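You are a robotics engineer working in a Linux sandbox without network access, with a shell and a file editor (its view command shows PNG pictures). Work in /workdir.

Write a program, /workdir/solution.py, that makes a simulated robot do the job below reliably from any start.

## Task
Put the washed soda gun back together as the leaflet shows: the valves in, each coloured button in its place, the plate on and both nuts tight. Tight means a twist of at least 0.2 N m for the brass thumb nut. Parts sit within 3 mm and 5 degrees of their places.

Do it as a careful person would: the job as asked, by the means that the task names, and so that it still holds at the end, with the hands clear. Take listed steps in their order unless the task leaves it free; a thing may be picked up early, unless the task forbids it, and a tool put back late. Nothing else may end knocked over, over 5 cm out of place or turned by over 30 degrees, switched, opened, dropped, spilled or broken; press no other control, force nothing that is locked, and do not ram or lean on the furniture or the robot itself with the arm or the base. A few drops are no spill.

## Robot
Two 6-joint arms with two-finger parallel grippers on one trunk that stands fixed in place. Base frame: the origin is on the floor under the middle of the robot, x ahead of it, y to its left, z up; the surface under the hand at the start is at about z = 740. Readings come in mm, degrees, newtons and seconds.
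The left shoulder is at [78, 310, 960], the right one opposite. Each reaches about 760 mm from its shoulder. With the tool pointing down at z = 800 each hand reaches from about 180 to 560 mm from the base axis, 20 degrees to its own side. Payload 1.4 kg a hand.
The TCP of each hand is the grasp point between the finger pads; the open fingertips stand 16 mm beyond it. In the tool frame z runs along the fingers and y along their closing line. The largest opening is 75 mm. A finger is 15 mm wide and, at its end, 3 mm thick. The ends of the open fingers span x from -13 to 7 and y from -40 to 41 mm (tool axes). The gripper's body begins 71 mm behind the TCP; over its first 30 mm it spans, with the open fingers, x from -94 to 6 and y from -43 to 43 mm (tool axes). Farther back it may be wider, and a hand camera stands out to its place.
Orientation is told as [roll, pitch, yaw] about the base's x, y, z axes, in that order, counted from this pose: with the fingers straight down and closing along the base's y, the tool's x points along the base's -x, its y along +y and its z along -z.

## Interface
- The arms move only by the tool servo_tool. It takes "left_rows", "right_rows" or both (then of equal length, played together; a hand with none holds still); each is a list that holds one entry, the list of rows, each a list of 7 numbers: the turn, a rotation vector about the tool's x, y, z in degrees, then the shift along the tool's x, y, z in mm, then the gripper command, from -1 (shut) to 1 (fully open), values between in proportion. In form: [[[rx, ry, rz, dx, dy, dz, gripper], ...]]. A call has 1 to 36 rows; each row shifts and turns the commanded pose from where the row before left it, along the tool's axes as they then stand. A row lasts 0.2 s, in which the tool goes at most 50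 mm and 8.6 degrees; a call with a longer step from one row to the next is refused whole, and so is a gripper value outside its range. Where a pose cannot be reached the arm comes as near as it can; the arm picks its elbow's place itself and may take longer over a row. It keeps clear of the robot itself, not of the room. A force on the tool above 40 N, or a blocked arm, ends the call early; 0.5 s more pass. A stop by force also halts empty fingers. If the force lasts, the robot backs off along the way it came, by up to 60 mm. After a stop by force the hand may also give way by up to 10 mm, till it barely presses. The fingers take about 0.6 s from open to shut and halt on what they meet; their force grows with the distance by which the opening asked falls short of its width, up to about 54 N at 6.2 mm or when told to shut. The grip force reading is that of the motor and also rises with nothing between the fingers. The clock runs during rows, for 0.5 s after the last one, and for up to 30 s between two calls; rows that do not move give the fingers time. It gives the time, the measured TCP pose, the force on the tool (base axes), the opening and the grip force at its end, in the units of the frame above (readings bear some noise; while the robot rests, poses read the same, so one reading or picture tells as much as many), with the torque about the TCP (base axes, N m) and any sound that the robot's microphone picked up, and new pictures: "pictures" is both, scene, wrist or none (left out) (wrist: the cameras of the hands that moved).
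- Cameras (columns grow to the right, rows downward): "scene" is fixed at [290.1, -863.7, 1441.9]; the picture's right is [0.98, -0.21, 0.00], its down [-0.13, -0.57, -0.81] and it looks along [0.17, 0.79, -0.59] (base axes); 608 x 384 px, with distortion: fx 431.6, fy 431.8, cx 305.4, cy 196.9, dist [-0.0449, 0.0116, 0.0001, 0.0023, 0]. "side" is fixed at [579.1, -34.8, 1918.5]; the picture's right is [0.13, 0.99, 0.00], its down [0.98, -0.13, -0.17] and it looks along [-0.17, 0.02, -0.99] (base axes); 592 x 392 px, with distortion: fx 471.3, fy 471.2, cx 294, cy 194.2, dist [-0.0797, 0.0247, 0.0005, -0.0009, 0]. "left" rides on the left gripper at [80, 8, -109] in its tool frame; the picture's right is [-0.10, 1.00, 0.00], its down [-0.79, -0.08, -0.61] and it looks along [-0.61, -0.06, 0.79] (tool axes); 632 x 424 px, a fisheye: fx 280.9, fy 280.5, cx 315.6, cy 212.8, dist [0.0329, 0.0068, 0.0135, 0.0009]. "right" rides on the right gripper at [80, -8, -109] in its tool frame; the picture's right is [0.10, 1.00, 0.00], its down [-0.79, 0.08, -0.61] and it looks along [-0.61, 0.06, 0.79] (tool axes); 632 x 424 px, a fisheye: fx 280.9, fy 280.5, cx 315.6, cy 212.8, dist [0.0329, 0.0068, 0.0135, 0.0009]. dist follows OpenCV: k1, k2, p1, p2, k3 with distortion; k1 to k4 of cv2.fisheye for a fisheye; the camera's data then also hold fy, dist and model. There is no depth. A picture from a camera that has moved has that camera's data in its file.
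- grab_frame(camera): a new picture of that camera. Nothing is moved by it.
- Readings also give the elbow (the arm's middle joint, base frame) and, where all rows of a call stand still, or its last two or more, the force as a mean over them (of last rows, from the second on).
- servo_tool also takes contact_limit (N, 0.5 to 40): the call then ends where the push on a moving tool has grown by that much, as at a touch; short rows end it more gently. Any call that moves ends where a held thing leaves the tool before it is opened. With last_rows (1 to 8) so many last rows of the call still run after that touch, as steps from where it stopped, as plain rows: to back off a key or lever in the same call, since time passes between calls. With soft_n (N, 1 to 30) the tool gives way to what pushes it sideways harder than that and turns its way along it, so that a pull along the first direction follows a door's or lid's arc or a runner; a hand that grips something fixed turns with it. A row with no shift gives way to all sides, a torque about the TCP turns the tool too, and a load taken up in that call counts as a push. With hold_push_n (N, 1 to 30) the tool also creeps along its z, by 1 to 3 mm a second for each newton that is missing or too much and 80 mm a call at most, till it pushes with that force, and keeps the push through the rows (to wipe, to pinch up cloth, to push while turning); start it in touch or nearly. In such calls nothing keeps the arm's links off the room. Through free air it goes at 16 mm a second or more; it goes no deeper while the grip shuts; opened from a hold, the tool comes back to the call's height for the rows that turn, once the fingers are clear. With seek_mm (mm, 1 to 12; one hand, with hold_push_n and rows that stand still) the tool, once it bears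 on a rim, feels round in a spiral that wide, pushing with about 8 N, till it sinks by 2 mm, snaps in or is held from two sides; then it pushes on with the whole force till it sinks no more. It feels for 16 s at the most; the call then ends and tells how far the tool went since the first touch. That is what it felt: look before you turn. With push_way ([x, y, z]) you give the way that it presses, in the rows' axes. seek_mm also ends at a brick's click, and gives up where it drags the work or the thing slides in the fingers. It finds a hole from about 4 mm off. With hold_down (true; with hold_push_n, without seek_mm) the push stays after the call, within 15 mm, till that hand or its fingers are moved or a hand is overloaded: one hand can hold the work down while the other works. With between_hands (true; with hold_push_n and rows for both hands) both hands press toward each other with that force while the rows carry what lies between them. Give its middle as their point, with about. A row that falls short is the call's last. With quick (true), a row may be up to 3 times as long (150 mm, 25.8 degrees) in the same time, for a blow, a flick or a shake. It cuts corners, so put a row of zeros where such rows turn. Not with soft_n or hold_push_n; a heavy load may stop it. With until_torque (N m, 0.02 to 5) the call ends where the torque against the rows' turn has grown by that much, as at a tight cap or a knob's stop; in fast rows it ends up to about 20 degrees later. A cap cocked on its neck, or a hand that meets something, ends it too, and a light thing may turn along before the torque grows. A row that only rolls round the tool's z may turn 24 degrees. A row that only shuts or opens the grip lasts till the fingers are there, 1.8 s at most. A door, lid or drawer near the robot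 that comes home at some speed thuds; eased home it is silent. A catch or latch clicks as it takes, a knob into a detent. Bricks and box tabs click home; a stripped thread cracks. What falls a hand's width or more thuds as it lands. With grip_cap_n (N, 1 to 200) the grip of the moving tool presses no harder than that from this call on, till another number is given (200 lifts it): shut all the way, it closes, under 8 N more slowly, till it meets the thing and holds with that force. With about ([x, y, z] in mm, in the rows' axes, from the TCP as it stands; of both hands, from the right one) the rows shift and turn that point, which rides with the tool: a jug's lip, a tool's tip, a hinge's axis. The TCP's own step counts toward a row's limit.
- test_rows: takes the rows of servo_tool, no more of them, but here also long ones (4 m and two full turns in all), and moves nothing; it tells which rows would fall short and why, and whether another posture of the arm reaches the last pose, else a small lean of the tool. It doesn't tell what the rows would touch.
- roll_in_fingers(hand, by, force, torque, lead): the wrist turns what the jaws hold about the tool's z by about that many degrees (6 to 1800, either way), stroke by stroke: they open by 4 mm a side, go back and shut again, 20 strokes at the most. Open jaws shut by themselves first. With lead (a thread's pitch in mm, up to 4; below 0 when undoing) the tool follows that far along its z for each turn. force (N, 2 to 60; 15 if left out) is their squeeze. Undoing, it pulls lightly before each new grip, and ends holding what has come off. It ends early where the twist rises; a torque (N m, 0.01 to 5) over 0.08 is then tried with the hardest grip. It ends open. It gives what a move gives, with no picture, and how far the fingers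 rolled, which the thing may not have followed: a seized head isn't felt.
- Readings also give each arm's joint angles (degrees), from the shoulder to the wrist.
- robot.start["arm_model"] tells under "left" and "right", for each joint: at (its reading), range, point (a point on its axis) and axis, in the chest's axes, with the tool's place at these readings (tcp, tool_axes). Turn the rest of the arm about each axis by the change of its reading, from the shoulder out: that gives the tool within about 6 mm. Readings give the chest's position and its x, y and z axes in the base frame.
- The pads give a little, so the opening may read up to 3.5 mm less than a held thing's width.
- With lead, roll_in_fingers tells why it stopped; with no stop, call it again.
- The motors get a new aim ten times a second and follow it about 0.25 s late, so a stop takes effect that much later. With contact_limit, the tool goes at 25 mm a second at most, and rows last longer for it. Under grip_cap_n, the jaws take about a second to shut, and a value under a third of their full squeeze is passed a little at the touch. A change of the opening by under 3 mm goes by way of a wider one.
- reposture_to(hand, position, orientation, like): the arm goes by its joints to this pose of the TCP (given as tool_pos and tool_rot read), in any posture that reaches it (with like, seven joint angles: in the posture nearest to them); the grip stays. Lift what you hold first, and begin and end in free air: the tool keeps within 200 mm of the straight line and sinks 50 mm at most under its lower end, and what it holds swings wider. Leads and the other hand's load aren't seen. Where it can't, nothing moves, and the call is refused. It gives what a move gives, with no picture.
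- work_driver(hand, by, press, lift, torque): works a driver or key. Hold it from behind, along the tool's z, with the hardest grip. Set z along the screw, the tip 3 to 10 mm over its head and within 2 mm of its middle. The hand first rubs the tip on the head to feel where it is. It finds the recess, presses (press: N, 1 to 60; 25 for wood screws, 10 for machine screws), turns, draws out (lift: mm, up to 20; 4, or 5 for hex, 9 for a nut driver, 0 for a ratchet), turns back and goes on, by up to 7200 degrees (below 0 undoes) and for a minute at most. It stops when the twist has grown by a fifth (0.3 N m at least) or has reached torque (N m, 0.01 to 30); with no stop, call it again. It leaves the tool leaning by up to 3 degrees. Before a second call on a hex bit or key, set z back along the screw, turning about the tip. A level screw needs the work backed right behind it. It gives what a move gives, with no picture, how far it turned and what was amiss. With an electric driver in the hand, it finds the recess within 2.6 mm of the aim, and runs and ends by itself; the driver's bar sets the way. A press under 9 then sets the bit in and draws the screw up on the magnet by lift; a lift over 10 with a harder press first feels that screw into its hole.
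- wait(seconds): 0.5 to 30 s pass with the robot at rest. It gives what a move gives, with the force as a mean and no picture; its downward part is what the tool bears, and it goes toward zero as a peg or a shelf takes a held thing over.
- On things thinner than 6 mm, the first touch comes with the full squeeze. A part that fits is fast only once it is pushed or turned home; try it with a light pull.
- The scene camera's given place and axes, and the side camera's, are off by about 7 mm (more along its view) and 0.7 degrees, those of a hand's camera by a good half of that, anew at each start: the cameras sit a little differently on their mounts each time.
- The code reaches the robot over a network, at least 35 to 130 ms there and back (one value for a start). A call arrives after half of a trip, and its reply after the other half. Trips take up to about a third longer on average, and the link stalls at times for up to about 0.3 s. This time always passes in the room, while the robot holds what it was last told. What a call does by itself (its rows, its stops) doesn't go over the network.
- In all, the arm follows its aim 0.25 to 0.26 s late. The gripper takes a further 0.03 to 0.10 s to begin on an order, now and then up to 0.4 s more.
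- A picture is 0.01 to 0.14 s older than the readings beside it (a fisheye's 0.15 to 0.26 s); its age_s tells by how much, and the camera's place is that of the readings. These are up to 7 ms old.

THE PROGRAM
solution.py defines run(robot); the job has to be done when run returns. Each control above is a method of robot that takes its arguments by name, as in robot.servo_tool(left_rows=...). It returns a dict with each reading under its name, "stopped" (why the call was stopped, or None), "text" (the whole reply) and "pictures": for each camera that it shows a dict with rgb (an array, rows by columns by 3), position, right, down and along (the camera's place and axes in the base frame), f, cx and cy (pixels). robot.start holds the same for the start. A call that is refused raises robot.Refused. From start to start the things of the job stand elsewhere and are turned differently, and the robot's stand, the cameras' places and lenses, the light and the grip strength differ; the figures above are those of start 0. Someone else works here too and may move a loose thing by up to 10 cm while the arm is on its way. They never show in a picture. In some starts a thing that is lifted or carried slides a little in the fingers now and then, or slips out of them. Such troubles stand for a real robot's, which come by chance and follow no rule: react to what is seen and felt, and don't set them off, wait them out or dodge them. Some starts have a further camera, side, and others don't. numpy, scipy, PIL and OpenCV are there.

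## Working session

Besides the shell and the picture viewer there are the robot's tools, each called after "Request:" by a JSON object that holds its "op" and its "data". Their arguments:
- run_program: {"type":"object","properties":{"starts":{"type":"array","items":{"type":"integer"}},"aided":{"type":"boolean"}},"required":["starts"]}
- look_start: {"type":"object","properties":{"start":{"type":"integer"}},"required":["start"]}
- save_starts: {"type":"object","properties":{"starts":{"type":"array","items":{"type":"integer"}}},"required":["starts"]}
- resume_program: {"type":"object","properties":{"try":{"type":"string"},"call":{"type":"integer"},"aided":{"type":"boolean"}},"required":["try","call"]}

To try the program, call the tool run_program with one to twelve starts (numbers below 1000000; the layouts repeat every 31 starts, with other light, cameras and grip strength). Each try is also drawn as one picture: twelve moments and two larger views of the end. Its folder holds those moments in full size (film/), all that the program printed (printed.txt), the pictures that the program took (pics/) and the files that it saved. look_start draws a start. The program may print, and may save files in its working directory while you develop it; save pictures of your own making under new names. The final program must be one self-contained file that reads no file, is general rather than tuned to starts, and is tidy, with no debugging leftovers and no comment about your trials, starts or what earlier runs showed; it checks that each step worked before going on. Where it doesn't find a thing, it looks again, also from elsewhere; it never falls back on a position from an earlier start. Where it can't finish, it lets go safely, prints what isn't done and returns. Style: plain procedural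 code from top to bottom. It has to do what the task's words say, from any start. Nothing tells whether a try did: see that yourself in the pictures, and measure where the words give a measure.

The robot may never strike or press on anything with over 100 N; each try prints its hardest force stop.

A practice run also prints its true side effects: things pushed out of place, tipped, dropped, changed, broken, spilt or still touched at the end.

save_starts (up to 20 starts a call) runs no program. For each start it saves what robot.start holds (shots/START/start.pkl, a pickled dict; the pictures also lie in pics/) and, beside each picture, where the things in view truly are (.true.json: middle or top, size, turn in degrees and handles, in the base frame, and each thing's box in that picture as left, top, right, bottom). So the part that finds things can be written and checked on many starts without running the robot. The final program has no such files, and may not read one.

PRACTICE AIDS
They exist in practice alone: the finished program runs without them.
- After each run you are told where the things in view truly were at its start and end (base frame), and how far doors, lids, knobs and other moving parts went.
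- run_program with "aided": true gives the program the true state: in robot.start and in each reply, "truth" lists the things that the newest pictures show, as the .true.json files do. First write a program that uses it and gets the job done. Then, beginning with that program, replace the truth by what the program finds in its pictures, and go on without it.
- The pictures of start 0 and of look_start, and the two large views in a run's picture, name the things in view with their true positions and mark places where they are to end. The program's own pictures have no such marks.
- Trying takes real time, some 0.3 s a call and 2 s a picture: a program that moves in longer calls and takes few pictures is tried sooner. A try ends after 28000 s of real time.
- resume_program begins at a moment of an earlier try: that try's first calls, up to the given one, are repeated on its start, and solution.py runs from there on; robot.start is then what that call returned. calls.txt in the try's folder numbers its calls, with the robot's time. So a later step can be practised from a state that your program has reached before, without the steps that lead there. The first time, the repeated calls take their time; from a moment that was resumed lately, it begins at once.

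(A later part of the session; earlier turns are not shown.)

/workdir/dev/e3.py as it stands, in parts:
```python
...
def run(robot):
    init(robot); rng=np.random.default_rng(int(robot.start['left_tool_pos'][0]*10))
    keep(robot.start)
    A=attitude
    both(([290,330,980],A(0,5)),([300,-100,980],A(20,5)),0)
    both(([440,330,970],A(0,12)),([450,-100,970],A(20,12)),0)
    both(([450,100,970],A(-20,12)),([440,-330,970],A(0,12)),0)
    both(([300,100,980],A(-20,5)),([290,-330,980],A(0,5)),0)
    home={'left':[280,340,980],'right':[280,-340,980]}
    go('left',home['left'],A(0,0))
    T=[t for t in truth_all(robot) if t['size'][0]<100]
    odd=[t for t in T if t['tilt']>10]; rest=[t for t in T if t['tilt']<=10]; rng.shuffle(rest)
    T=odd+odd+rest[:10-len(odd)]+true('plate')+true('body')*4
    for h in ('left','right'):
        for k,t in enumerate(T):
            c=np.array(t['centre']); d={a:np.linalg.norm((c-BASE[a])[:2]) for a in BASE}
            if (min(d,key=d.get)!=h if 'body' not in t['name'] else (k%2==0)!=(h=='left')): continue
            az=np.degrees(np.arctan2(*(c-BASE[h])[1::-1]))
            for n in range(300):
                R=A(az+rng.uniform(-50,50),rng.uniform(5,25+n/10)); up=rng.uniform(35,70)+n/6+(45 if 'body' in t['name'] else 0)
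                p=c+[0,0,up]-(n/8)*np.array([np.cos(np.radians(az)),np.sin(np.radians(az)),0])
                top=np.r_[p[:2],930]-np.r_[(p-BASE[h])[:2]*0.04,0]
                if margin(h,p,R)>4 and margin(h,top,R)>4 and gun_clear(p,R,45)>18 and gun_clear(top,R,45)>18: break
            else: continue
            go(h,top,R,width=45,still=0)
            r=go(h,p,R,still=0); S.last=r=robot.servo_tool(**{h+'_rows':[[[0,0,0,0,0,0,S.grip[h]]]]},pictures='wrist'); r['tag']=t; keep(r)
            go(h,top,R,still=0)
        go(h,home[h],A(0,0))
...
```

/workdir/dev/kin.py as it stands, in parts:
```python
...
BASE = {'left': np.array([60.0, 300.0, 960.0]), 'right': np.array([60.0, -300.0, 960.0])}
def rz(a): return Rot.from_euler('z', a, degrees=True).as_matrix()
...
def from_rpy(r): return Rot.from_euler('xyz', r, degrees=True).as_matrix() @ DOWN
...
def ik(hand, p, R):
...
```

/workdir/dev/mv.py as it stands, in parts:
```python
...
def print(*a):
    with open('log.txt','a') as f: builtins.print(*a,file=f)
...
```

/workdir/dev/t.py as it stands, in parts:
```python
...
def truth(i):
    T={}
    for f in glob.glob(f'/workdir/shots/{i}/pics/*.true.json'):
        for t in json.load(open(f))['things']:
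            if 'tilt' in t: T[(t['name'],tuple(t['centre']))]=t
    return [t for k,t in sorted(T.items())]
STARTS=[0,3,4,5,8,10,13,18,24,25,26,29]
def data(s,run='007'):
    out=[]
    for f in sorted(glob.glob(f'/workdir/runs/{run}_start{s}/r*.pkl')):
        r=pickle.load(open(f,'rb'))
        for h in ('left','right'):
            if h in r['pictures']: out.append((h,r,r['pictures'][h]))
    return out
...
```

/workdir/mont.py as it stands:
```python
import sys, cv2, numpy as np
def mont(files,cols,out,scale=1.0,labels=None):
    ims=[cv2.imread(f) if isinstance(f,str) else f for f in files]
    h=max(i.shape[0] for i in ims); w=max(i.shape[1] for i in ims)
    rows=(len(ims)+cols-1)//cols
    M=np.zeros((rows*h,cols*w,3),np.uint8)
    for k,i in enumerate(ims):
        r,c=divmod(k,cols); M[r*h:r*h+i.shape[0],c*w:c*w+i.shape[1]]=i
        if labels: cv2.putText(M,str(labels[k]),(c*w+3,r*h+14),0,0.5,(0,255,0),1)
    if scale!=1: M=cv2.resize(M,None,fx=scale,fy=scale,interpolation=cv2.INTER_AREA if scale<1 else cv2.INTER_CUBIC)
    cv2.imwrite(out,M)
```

View /workdir/v/a.png

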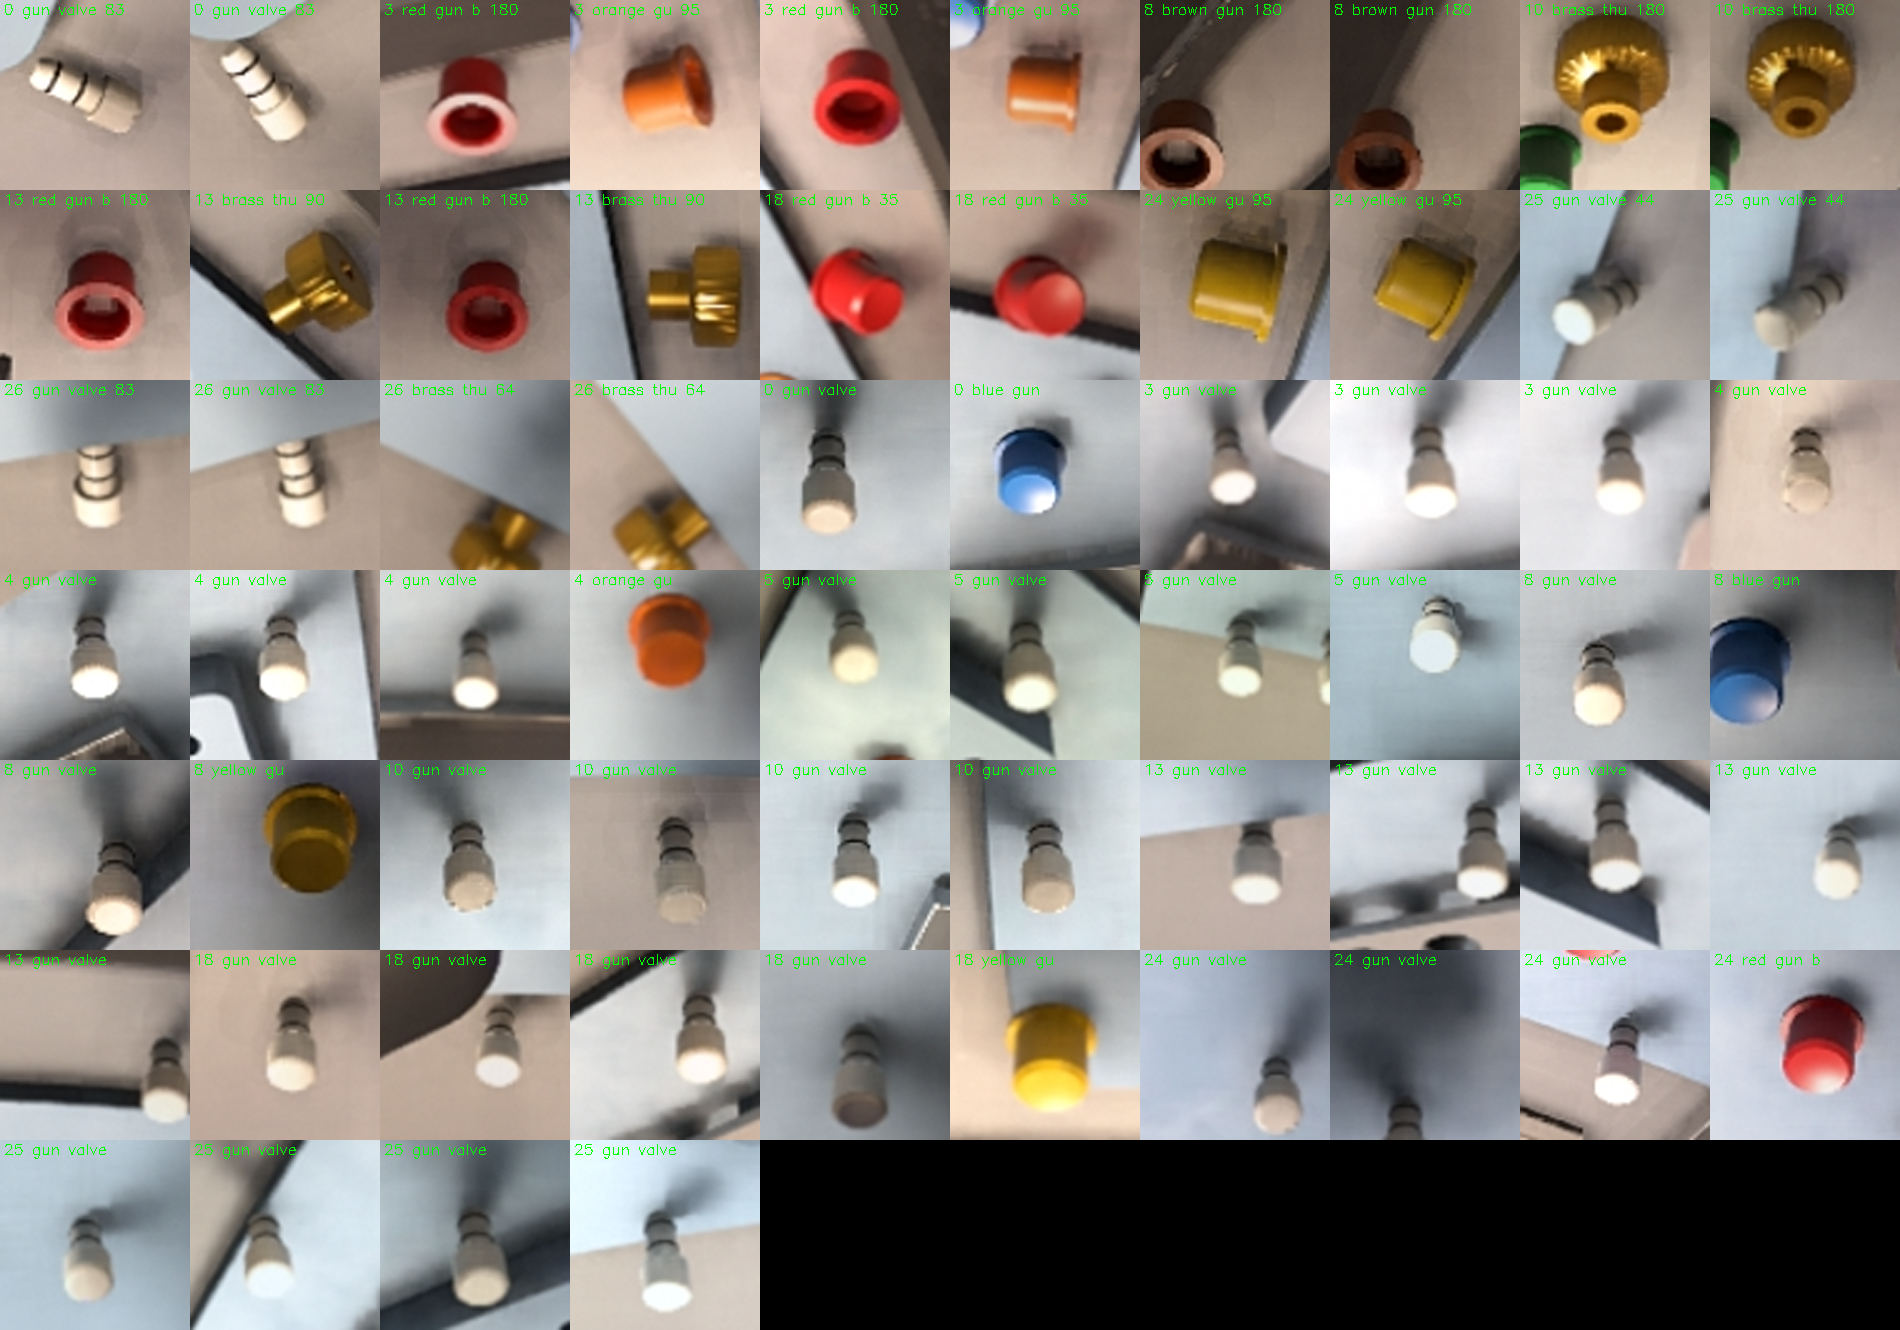

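```bash
cd /workdir; cat > dev/vis.py <<'E'
import numpy as np, cv2
from scipy.spatial.transform import Rotation as Rot
UP = np.array([0.0, 0.0, 1.0])
SHAPES = {
    'valve': dict(profile=[(2.9, 0), (4.0, 2.0), (4.0, 17), (5.9, 17.01), (5.9, 26.3), (5.4, 26.8)],
                  circles=[(3.0, 0.2, .5), (4.2, 4.3, .7), (4.2, 5.3, .7), (4.2, 11.3, .7), (4.2, 12.3, .7), (5.9, 17.1, .7), (5.7, 26.5, 1)]),
    'button': dict(profile=[(10.4, 0), (10.4, 2), (8.5, 2.01), (8.5, 15.3), (7.3, 16.8)],
                   circles=[(10.4, 0, 1), (10.4, 2, .6), (8.1, 16.0, 1), (6.4, 0, 1)]),
    'nut': dict(profile=[(6, 0), (6, 10), (12.5, 10.01), (12.5, 21.3), (11.8, 22)],
                circles=[(6, 0, 1), (12.3, 10.3, 1), (12.3, 21.7, 1), (3, 22, 1.5), (3, 0, 1.5)]),
}
def unit(v): return v / (np.linalg.norm(v, axis=-1, keepdims=True) + 1e-12)
def turn(v): return cv2.Rodrigues(np.radians(np.asarray(v, float)))[0]
def make_view(p):
    img = np.sqrt(p['rgb'].astype(np.float32) + 10) * 16
    img = cv2.GaussianBlur(img, (0, 0), 0.6)
    gx = cv2.Scharr(img, -1, 1, 0) / 32; gy = cv2.Scharr(img, -1, 0, 1) / 32
    J = np.dstack([(gx * gx).sum(2), (gx * gy).sum(2), (gy * gy).sum(2)])
    tr = J[..., 0] + J[..., 2] + 30
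    return dict(rgb=p['rgb'], J=J, AB=np.dstack([(J[..., 0] - J[..., 2]) / tr, 2 * J[..., 1] / tr]),
                f=np.array([p['f'], p['fy']]), c0=np.array([p['cx'], p['cy']]), k=np.array(p['dist']),
                c=np.array(p['position'], float), R=Rot.from_matrix(np.array([p['right'], p['down'], p['along']], float).T).as_matrix())
def project(v, X):
    x = (X - v['c']) @ v['R']
    r = np.hypot(x[..., 0], x[..., 1]) + 1e-9; t = np.arctan2(r, x[..., 2]); q = t * t; k = v['k']
    return x[..., :2] * (t * (1 + q * (k[0] + q * (k[1] + q * (k[2] + q * k[3])))) / r)[..., None] * v['f'] + v['c0']
def rays(v, u):
    x = (np.asarray(u, float) - v['c0']) / v['f']; d = np.linalg.norm(x, axis=-1) + 1e-9; t = d; k = v['k']
    for _ in range(12):
        q = t * t; t = d / (1 + q * (k[0] + q * (k[1] + q * (k[2] + q * k[3]))))
    return np.concatenate([x * (np.sin(t) / d)[..., None], np.cos(t)[..., None]], -1) @ v['R'].T
def sample(img, u):
    u = np.asarray(u, np.float32); flat = u.reshape(-1, 2); n = len(flat)
    pad = np.zeros((-(-n // 1000) * 1000, 2), np.float32); pad[:n] = flat
    out = cv2.remap(img, pad.reshape(-1, 1000, 2), None, cv2.INTER_LINEAR)
    return out.reshape(len(pad), -1)[:n].reshape(u.shape[:-1] + img.shape[2:])
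def across(axis):
    a = unit(np.cross(axis, [1.0, 0, 0] if abs(axis[0]) < 0.8 else [0, 1.0, 0]))
    return a, np.cross(axis, a)
def circle(centre, axis, r, step=1.5):
    a, b = across(axis); t = np.linspace(0, 2 * np.pi, max(8, int(2 * np.pi * r / step)), endpoint=False)[:, None]
    return centre + r * (np.cos(t) * a + np.sin(t) * b), np.cos(t) * b - np.sin(t) * a
def outline(kind, mid, axis, eye, step=1.2):
    sh = SHAPES[kind]; pr = np.array(sh['profile'], float); base = mid - axis * pr[-1, 1] / 2
    P, T, W = [], [], []
    for r, z, w in sh['circles']:
        p, t = circle(base + axis * z, axis, r, step); P.append(p); T.append(t); W.append(np.full(len(p), w))
    e = eye - mid; side = unit(np.cross(axis, e)); steep = np.linalg.norm(np.cross(axis, unit(e)))
    for (r0, z0), (r1, z1) in zip(pr, pr[1:]):
        if z1 - z0 > 3:
            z = np.linspace(z0 + .5, z1 - .5, max(2, int((z1 - z0) * steep / step)))
            for s in (-1, 1):
                P.append(base + z[:, None] * axis + s * r0 * side); T.append(np.tile(axis, (len(z), 1))); W.append(np.full(len(z), 1.3))
    P, T, W = np.vstack(P), np.vstack(T), np.concatenate(W)
    Q = P[:, None] - base + unit(eye - P)[:, None] * np.array([.6, 1.2, 2, 3, 4.5, 6.5, 9, 12, 16, 21])[:, None]
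    z = Q @ axis; r = np.linalg.norm(Q - z[..., None] * axis, axis=2)
    seen = ~(r < np.interp(z, pr[:, 1], pr[:, 0], 0, 0) - 0.25).any(1)
    return P[seen], T[seen], W[seen]
def normals(v, P, T):
    u = project(v, P); t = unit(project(v, P + 0.05 * T) - u)
    return u, np.stack([-t[..., 1], t[..., 0]], -1)
def agreement(v, u, n):
    ab = sample(v['AB'], u)
    return ab[..., 0] * (n[..., 0] ** 2 - n[..., 1] ** 2) + ab[..., 1] * 2 * n[..., 0] * n[..., 1]
def find_edges(v, u, n, reach):
    d = np.arange(-np.ceil(reach * 2) - 1, np.ceil(reach * 2) + 2) / 2
    J = sample(v['J'], u[:, None] + d[:, None] * n[:, None]); nx, ny = n[:, :1], n[:, 1:]
    e = J[..., 0] * nx * nx + 2 * J[..., 1] * nx * ny + J[..., 2] * ny * ny
    good = e / (J[..., 0] + J[..., 2] + 30)
    d = np.arange(-np.ceil(reach) - 1, np.ceil(reach) + 2)
    J = sample(v['J'], u[:, None] + d[:, None] * n[:, None])
    e = J[..., 0] * nx * nx + 2 * J[..., 1] * nx * ny + J[..., 2] * ny * ny
    good = (e / (J[..., 0] + J[..., 2] + 30))[:, 1:-1] ** 2
    e = np.log(np.maximum(e, 0) + 3); a, b, c = e[:, :-2], e[:, 1:-1], e[:, 2:]
    at = d[1:-1] + np.clip(0.5 * (a - c) / np.minimum(a - 2 * b + c, -1e-6), -.6, .6)
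    merit = (b >= a) * (b >= c) * good * np.sqrt(b) * np.exp(-0.7 * (at / reach) ** 2)
    k = merit.argmax(1); i = np.arange(len(u))
    return at[i, k], good[i, k] * (merit[i, k] > 0)
def fit_edges(views, model, x0, prior, reaches=(3, 2.5, 2, 1.5, 1.5)):
    """model(x, view) -> view, points, tangents, weights; also model(x, view, ref) moves the same points"""
    x = np.array(x0, float); prior = np.array(prior, float)
    for reach in reaches:
        H = np.diag(prior ** -2); g = (np.array(x0) - x) * prior ** -2
        for v in views:
            place, T, W = model(x, v)
            u = place(x); n = T
            d, q = find_edges(v, u, n, reach)
            Jm = np.stack([((place(x + 0.02 * e) - u) * n).sum(1) / 0.02 for e in np.eye(len(x))], 1)
            w = W * q / (1 + (d / (0.4 * reach)) ** 2) / 1.5 ** 2
            H += Jm.T @ (Jm * w[:, None]); g += Jm.T @ (w * d)
        x += np.linalg.solve(H, g)
    return x, H
E
cat > dev/a1.py <<'E'
from t import *
from vis import *
def kind(t): return 'valve' if 'valve' in t['name'] else 'nut' if 'nut' in t['name'] else 'button' if 'gun button' in t['name'] else 'plate' if 'plate' in t['name'] else 'gun'
GRID=np.array([(x,y,0) for y in (14,-14) for x in (-28,0,28)],float)
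def scene_edges(T,eye,step=1.5):
    P=[];Tn=[];W=[]
    for t in T:
        k=kind(t); c=np.array(t['centre'])
        if k in SHAPES:
            if t['tilt']>10: continue
            c[2]=round(t['foot_top_z'][0],-1)+SHAPES[k]['profile'][-1][1]/2
            a=outline(k,c,UP,eye,step); P.append(a[0]);Tn.append(a[1]);W.append(a[2])
        elif k=='plate':
            R=rz(t['yaw']); c[2]=764
            for g,r in [(g,9.2) for g in GRID]+[(np.array([s*58,0,0]),3.5) for s in(-1,1)]:
                a=circle(c+R@g,UP,r,step*2); P.append(a[0]);Tn.append(a[1]);W.append(np.ones(len(a[0])))
    return np.vstack(P),np.vstack(Tn),np.concatenate(W)
def pose_fit(p,T,init=None):
    v=make_view(p); P,Tn,W=scene_edges(T,v['c'])
    u,n=normals(v,P,Tn); ok=(u[:,0]>0)&(u[:,0]<632)&(u[:,1]>0)&(u[:,1]<330)
    P,Tn,W=P[ok],Tn[ok],W[ok]; W=W*np.minimum(1,(200/np.linalg.norm(P-v['c'],axis=1)))
    def mv(x): return dict(v,c=v['c']+x[:3],R=turn(x[3:])@v['R'])
    vb=dict(v,AB=cv2.GaussianBlur(v['AB'],(0,0),1.5)); rng=np.random.default_rng(0)
    sub=rng.permutation(len(P))[:350]; u,n=normals(v,P[sub],Tn[sub])
    def sc(X,vv):
        Rs=Rot.from_rotvec(X[:,3:],degrees=True).as_matrix()
        Q=np.einsum('knj,kji->kni',P[sub][None]-v['c']-X[:,None,:3],Rs)+v['c']
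        return agreement(vv,project(v,Q),n)@W[sub]/W[sub].sum()
    x0=np.zeros(6) if init is None else init
    X=x0+rng.normal(size=(2500,6))*np.array([8,8,8,2.5,2.5,2.5])*(1 if init is None else .3)
    for it in range(7):
        s=sc(X,vb); b=np.argsort(-s)[:25]; X=X[b]
        X=np.vstack([X,np.repeat(X,20,0)+rng.normal(size=(500,6))*np.array([3,3,3,.7,.7,.7])*.75**it])
    def model(x,_):
        return (lambda y:project(mv(y),P)),normals(mv(x),P,Tn)[1],W
    x,H=fit_edges([v],model,X[0],[30,30,30,10,10,10],(3,3,2,2,1.5,1.5))
    return x,np.linalg.inv(H),sc(x[None],v)[0],mv(x),P
if __name__=='__main__':
    out={}
    for s in STARTS:
        T=truth(s); res=[]
        for h,r,p in data(s):
            x,C,q,v,P=pose_fit(p,T); res.append((x,C,q))
        out[s]=res
        if s in (0,8):
            for (h,r,p),(x,C,q) in zip(data(s),res): print(s,h[0],np.round(r[h+'_tool_pos']),x,np.sqrt(np.diag(C))[[0,4]],round(q,2))
    pickle.dump(out,open('/workdir/dev/poses.pkl','wb'))
E
cd dev; time python3 a1.py
```

```text
Traceback (most recent call last):
  File "/workdir/dev/a1.py", line 43, in <module>
    x,C,q,v,P=pose_fit(p,T); res.append((x,C,q))
              ~~~~~~~~^^^^^
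  File "/workdir/dev/a1.py", line 32, in pose_fit
    s=sc(X,vb); b=np.argsort(-s)[:25]; X=X[b]
  File "/workdir/dev/a1.py", line 28, in sc
    return agreement(vv,project(v,Q),n)@W[sub]/W[sub].sum()
           ~~~~~~~~~^^^^^^^^^^^^^^^^^^^
  File "/workdir/dev/vis.py", line 63, in agreement
    ab = sample(v['AB'], u)
  File "/workdir/dev/vis.py", line 35, in sample
    out = cv2.remap(img, pad.reshape(-1, 1000, 2), None, cv2.INTER_LINEAR)
cv2.error: OpenCV(4.12.0) /io/opencv/modules/imgproc/src/imgwarp.cpp:1703: error: (-215:Assertion failed) !_map1.empty() in function 'remap'


real	0m6.713s
user	0m7.610s
sys	0m0.617s
```

```bash
cd /workdir/dev; sed -i 's/pad = np.zeros((-(-n \/\/ 1000) \* 1000, 2), np.float32)/pad = np.zeros(((n \/\/ 1000 + 1) * 1000, 2), np.float32)/' vis.py; sed -i 's/    P,Tn,W=P\[ok\]/    if ok.sum()<20: return np.zeros(6),np.eye(6)*1e4,0,v,P\n    P,Tn,W=P[ok]/' a1.py; export OMP_NUM_THREADS=1; time python3 a1.py
```

```text
0 l [ 276.  444. 1008.] [ 0.14  4.33  1.34  0.22 -0.79  0.48] [2.33 0.3 ] 0.52
0 r [ 302. -140. 1010.] [-6.66  0.42 -2.91  1.12 -2.69  2.69] [2.14 0.35] 0.46
0 l [292. 330. 979.] [ 0.25  4.24  2.36  0.25 -0.47  0.61] [1.47 0.23] 0.6
0 r [ 301. -100.  983.] [-6.45  1.87 -2.71  1.1  -2.66  2.48] [1.44 0.27] 0.48
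0 l [440. 332. 973.] [ 1.1   5.55  3.19  0.08 -0.21  0.68] [1.75 0.3 ] 0.51
0 r [ 448. -101.  972.] [-4.3   1.74 -0.02  0.19 -2.55  2.8 ] [1.67 0.28] 0.44
0 l [448.  98. 973.] [ 1.97  2.06  2.14  0.41 -0.25  0.5 ] [1.25 0.21] 0.52
0 r [ 440. -329.  968.] [-4.81 -2.47  1.26 -0.82 -2.46  2.78] [1.98 0.33] 0.42
0 l [302. 101. 978.] [ 1.88  1.83  1.35  0.53 -0.35  0.67] [1.35 0.24] 0.53
0 r [ 293. -328.  978.] [-3.69 -1.96  0.14 -0.46 -2.47  2.82] [1.6  0.26] 0.49
0 l [574. 409. 803.] [ 3.92  3.53 11.27  1.31  1.83 -0.53] [17.27  1.68] 0.69
0 l [576. 410. 809.] [0. 0. 0. 0. 0. 0.] [100. 100.] 0
0 l [363.  10. 805.] [ 1.73  3.98  1.15  0.42 -0.31  0.73] [0.23 0.1 ] 0.54
0 l [392.  70. 846.] [-0.69  3.07  1.98  0.31 -0.23  0.4 ] [0.35 0.11] 0.59
0 l [354. 217. 818.] [ 1.21  2.84  2.86  0.19 -0.48  0.48] [0.42 0.14] 0.5
0 l [484.  64. 912.] [-10.35  -2.52  -2.57   1.41  -2.65   0.82] [2.57 0.68] 0.31
0 l [486.  63. 905.] [ 1.19  0.74  2.69  0.33 -0.4   0.51] [1.11 0.22] 0.54
0 r [285. -66. 820.] [-1.26  3.43  3.91  0.83 -2.29  2.46] [0.75 0.24] 0.39
0 r [ 374. -153.  806.] [-1.6   2.83  1.71  0.83 -2.69  2.85] [0.44 0.14] 0.57
0 r [ 494. -308.  796.] [-2.82 -1.54  2.57 -1.13 -3.03  2.64] [0.57 0.14] 0.43
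0 r [ 316. -203.  798.] [-4.78  0.93  2.34 -0.41 -2.27  2.49] [0.3  0.11] 0.46
0 r [ 559. -228.  816.] [ 0.89 -5.21  5.33  0.71 -0.07  2.55] [3.69 1.34] 0.66
0 r [489.  62. 917.] [-2.72  2.43  2.3  -0.41 -2.57  2.36] [3.37 0.49] 0.35
0 r [488.  62. 902.] [-0.78  0.98 -0.74  0.14 -2.19  2.44] [3.59 0.55] 0.33
8 l [ 265.  462. 1009.] [ 8.93 -7.64 -2.61 -1.77  3.08  3.31] [2.92 0.38] 0.46
8 r [ 255.  -99. 1010.] [  8.32  -4.25 -13.79  -0.72  -0.86   1.13] [2.2 0.4] 0.45
8 l [290. 329. 979.] [ 8.7  -4.16 -2.34 -0.16  3.5   3.4 ] [2.02 0.3 ] 0.54
8 r [300. -98. 984.] [  9.28   0.14 -10.66  -0.82  -0.63   1.24] [1.72 0.33] 0.52
8 l [440. 333. 971.] [ 9.   -3.15 -1.35 -0.51  3.72  3.46] [1.41 0.26] 0.55
8 r [448. -97. 971.] [ 9.9   1.15 -8.3  -0.96 -0.41  1.1 ] [1.54 0.29] 0.58
8 l [450. 101. 974.] [ 8.63 -0.7  -3.44  1.78  3.23  3.38] [1.16 0.21] 0.59
8 r [ 441. -330.  967.] [ 8.68 -3.41 -7.94 -0.36 -0.1   1.  ] [1.67 0.27] 0.53
8 l [302.  99. 979.] [10.39 -0.22 -4.08  2.78  2.32  3.37] [1.27 0.23] 0.57
8 r [ 293. -327.  981.] [ 7.6  -2.85 -9.41 -0.25 -0.37  1.21] [2.69 0.39] 0.49
8 l [283.  34. 807.] [ 8.7   1.97 -3.94  2.99  2.29  3.43] [0.74 0.25] 0.43
8 l [283.  36. 810.] [ 6.9   2.88 -3.95  3.28  1.82  3.32] [0.79 0.21] 0.54
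8 l [367. 275. 838.] [10.97  1.31 -3.63  0.09  2.86  2.99] [0.48 0.19] 0.56
8 l [429.  53. 820.] [12.97  3.87 -5.62  1.69  2.48  3.31] [0.25 0.11] 0.59
8 l [483. 254. 817.] [ 2.87 -7.32 -2.76  0.62  4.68  3.17] [0.31 0.11] 0.53
8 l [404. 153. 836.] [11.84  3.53 -5.57  1.59  2.43  3.33] [0.69 0.25] 0.48
8 l [534.   7. 917.] [ 5.55  2.92 -7.19  1.84  3.67  3.41] [1.24 0.3 ] 0.64
8 l [530.   5. 912.] [ 2.7  -2.46 -3.64  2.2   4.16  3.14] [1.48 0.35] 0.57
8 r [ 445. -270.  800.] [11.85  1.99 -6.57 -0.56  0.09  1.03] [0.36 0.11] 0.55
8 r [ 454. -139.  838.] [13.17  1.08 -4.16 -1.11 -0.12  1.1 ] [0.34 0.12] 0.48
8 r [311. -43. 803.] [ 7.39  9.64 -6.78 -1.52 -0.39  1.35] [0.71 0.23] 0.48
8 r [ 602. -212.  818.] [11.75  6.09 -4.02 -0.88  0.12  0.92] [0.78 0.25] 0.46
8 r [359. -24. 828.] [ 9.91  8.1  -5.92 -1.26 -0.49  1.22] [0.65 0.22] 0.5
8 r [ 550. -309.  829.] [11.27  0.65 -5.8  -0.48 -0.06  1.08] [0.7 0.2] 0.59
8 r [531.   3. 920.] [12.1   5.34 -6.64 -1.21 -0.32  0.88] [1.46 0.33] 0.47
8 r [529.   1. 902.] [12.78  3.63 -6.5  -1.26 -0.33  0.85] [1.19 0.3 ] 0.46
real	2m28.862s
user	2m23.860s
sys	0m10.744s
```

```bash
cd /workdir/dev; cat >> kin.py <<'E'
def joints(hand, p, R):
    """Points on and directions of the six joint axes."""
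    q = ik(hand, p, R)[0]; out = rz(q[0])[:, 0]; t = rz(q[0])[:, 1]; up = np.array([0, 0, 1.0])
    link = lambda a: out * np.sin(np.radians(a)) + up * np.cos(np.radians(a))
    w = np.asarray(p, float) - 44.4 * R[:, 0] - 166.2 * R[:, 2]
    s = BASE[hand] + 20 * out; d = link(q[1] + q[2] + q[3])
    return np.array([BASE[hand], s, s + 264 * link(q[1]), w - 73.9 * d, w, w]), np.array([up, t, t, t, np.cross(d, t), R[:, 2]])
E
cat > a2.py <<'E'
from t import *
from vis import *
PO=pickle.load(open('poses.pkl','rb'))
def basis(h,r,p,extra):
    P=np.array(r[h+'_tool_pos']);R=from_rpy(r[h+'_tool_rot']); c=np.array(p['position'])
    pts,ax=joints(h,P,R); J=np.vstack([np.cross(ax,c-pts).T*np.pi/180,ax.T])
    M=np.zeros((6,6));M[:3,:3]=R;M[3:,3:]=R
    # gravity torque Nm
    ms=[(1.0,(pts[1]+pts[2])/2,1),(1.0,(pts[2]+pts[3])/2,2),(.4,pts[3],2),(.4,pts[4],3),(.8,P-44*R[:,0]-100*R[:,2],5)]
    tau=np.array([sum(m*np.cross(x-pts[j],[0,0,-9.81])@ax[j]/1000 for m,x,k in ms if k>=j) for j in range(6)])
    B=[J,M]; pr=[2]*6+[3,3,3,.4,.4,.4]
    if extra>=1: B.append(J[:,1:5]*tau[1:5]); pr+=[.3,.3,.5,.5]
    if extra>=2: B.append(np.vstack([np.eye(3),np.zeros((3,3))])); pr+=[2,2,2]
    return np.hstack(B),np.array(pr)
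for extra in (0,1,2):
  allr=[];par=[]
  for s in STARTS:
    D=data(s)
    for hand in ('left','right'):
        rows=[(basis(h,r,p,extra),x,np.linalg.inv(C+np.diag([.5,.5,.5,.1,.1,.1])**2)) for (h,r,p),(x,C,q) in zip(D,PO[s]) if h==hand and q>0.4]
        pr=rows[0][0][1]; w=np.ones(len(rows))
        for it in range(10):
            H=np.diag(pr**-2.);g=np.zeros(len(pr))
            for ((B,_),x,W),k in zip(rows,w): H+=k*B.T@W@B; g+=k*B.T@W@x
            th=np.linalg.solve(H,g); e=[x-B@th for (B,_),x,W in rows]; chi=np.array([a@W@a for a,(_,_,W) in zip(e,rows)]); w=1/(1+chi/12)
        allr+=[np.r_[a,c] for a,c in zip(e,chi)]; par.append(th)
  allr=np.array(allr); par=np.array(par)
  print(extra,'med abs',np.median(np.abs(allr),0),'p90',np.percentile(np.abs(allr),90,axis=0))
  print(' mean',par.mean(0)); print(' std ',par.std(0))
print(par[:8])
E
python3 a2.py
```

```text
0 med abs [ 1.24  1.17  0.99  0.17  0.27  0.11 10.35] p90 [ 3.73  4.4   3.45  0.48  0.83  0.32 54.86]
 mean [-0.17  0.32 -0.24 -0.06  0.51 -0.41  1.11 -0.32 -2.01  0.03 -0.2  -0.  ]
 std  [0.51 0.89 1.07 2.03 1.2  2.05 5.43 2.43 4.54 0.3  0.37 0.15]
1 med abs [1.02 1.14 0.96 0.17 0.23 0.11 8.95] p90 [ 3.56  4.92  3.66  0.51  0.74  0.33 52.61]
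 mean [-0.16 -0.23 -0.26 -0.16  0.48 -0.4   0.55 -0.43 -1.23 -0.   -0.17  0.    0.03  0.05  0.2   0.14]
 std  [0.53 1.45 1.18 2.13 1.2  2.04 4.79 2.49 4.4  0.33 0.36 0.15 0.04 0.11 0.27 0.19]
2 med abs [0.83 0.65 0.83 0.16 0.21 0.1  5.59] p90 [ 3.    2.36  2.99  0.45  0.71  0.32 17.72]
 mean [-0.11 -0.46  0.02 -0.12  0.49 -0.35  0.14 -0.18 -1.06  0.02 -0.2  -0.01  0.04  0.02  0.24  0.17  0.23 -0.3  -0.5 ]
 std  [0.39 0.54 0.68 2.02 1.23 2.16 3.23 1.94 3.65 0.34 0.34 0.13 0.02 0.08 0.18 0.18 6.79 1.99 1.01]
[[-0.12  0.32 -0.27 -0.03 -0.04 -0.39 -0.77  3.86 -2.31 -0.48 -0.42 -0.17 -0.01  0.04  0.26  0.13  0.62  0.79  0.77]
 [-0.18 -1.14  0.62 -2.57  0.02 -2.78 -0.28  3.04 -3.34  0.16 -0.03 -0.23  0.06  0.03  0.3   0.01 -7.54  2.48  0.42]
 [ 0.07 -1.19  1.   -1.3   0.26  1.74 -0.53 -0.61 -5.79 -0.11 -0.42  0.09  0.06 -0.05  0.46  0.48 -3.27 -2.08 -0.1 ]
 [-0.07 -1.02  0.85 -1.03  0.91  0.03  1.35 -0.67 -1.14  0.13 -0.12  0.02  0.05 -0.05  0.34  0.05 -0.88 -1.27 -0.26]
 [ 0.27 -0.15 -0.83 -1.13 -0.75  4.29  2.33 -1.72 -6.79 -0.32 -0.82  0.25  0.02  0.16  0.2   0.17 -3.55 -2.37  1.46]
 [-0.67 -0.93  0.25 -0.76  2.4  -0.42 -0.23 -3.85 -3.45 -0.32 -0.54  0.13  0.06  0.    0.36  0.33 -0.41 -1.76 -0.45]
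 [-0.36 -0.5  -0.66 -1.87  1.57  1.93 -0.6  -0.73  2.24  0.01 -0.15  0.1   0.04  0.11  0.14 -0.05 -6.27 -1.37 -0.64]
 [-0.2  -1.37  1.02 -2.14  1.37 -4.5  -3.21  2.4   0.53  0.61 -0.7  -0.26  0.08 -0.02  0.25 -0.13 -4.47  0.7   0.28]]
```

```bash
cd /workdir
cd dev; cat > a3.py <<'E'
from t import *
from vis import *
from scipy.ndimage import map_coordinates
# average finger silhouettes in the plane x=0 of the tool
acc={}
s=8; Z,Y=np.meshgrid(np.arange(30,-70,-1/s),np.arange(-80,80,1/s),indexing='ij')
tips=[]
ims=[]
for i in (0,1):
  r=pickle.load(open(f'../shots/{i}/start.pkl','rb'))
  for h in ('left',):
    p=r['pictures'][h]; v=make_view(p); R=from_rpy(r[h+'_tool_rot']); P=np.array(r[h+'_tool_pos'])
    print(R.T@(v['c']-P), (R.T@v['R']).T.round(4))
    im=sample((255*(p['rgb'][...,::-1]/255)**.55).astype(np.uint8),project(v,P+np.stack([0*Z+6.5,Y,Z],-1)@R.T))
    for y in range(-70,80,10): cv2.putText(im,str(y),((y+80)*s-8,12),0,.4,(0,0,255)); cv2.line(im,((y+80)*s,14),((y+80)*s,24),(0,0,255))
    for z in range(-60,30,10): cv2.putText(im,str(z),(14,(30-z)*s+4),0,.4,(0,0,255)); cv2.line(im,(0,(30-z)*s),(12,(30-z)*s),(0,0,255))
    ims.append(im)
mont(ims[:1],1,'../v/a.png')
E
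python3 a3.py
```

```text
[  79.18    7.72 -109.71] [[-0.1   1.   -0.  ]
 [-0.79 -0.08 -0.61]
 [-0.61 -0.06  0.79]]
[  80.07    8.42 -109.36] [[-0.1   1.    0.  ]
 [-0.79 -0.08 -0.61]
 [-0.61 -0.06  0.79]]
```

View /workdir/v/a.png

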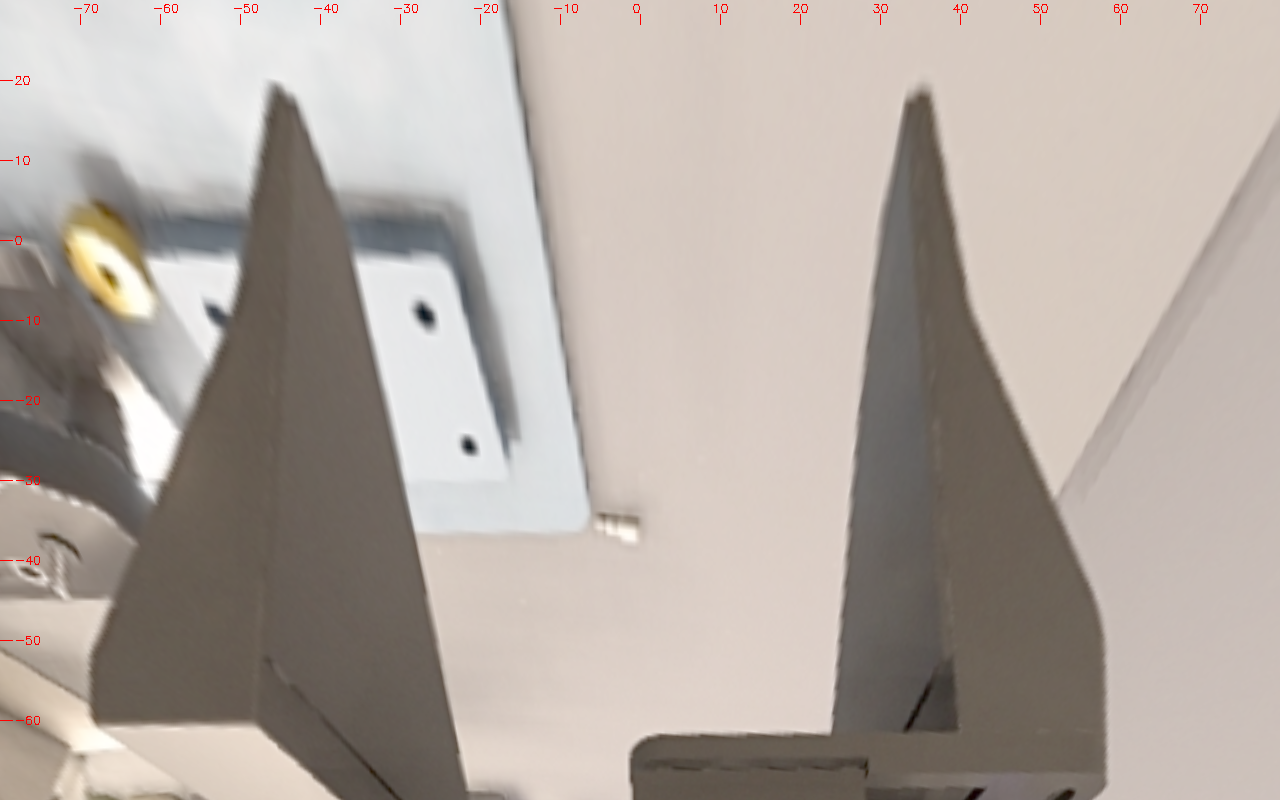

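```bash
cd /workdir; ls; ls dev runs | head -80
```

```text
dev
lst.py
mont.py
pics
runs
shots
solution.py
start0
v
dev:
a1.py
a2.py
a3.py
e1.py
e2.py
e3.py
kin.py
mv.py
poses.pkl
t.py
vis.py

runs:
003_start8
004_start0
005_start0
005_start31
005_start62
005_start93
006_start0
007_start0
007_start10
007_start13
007_start18
007_start24
007_start25
007_start26
007_start29
007_start3
007_start4
007_start5
007_start8
```

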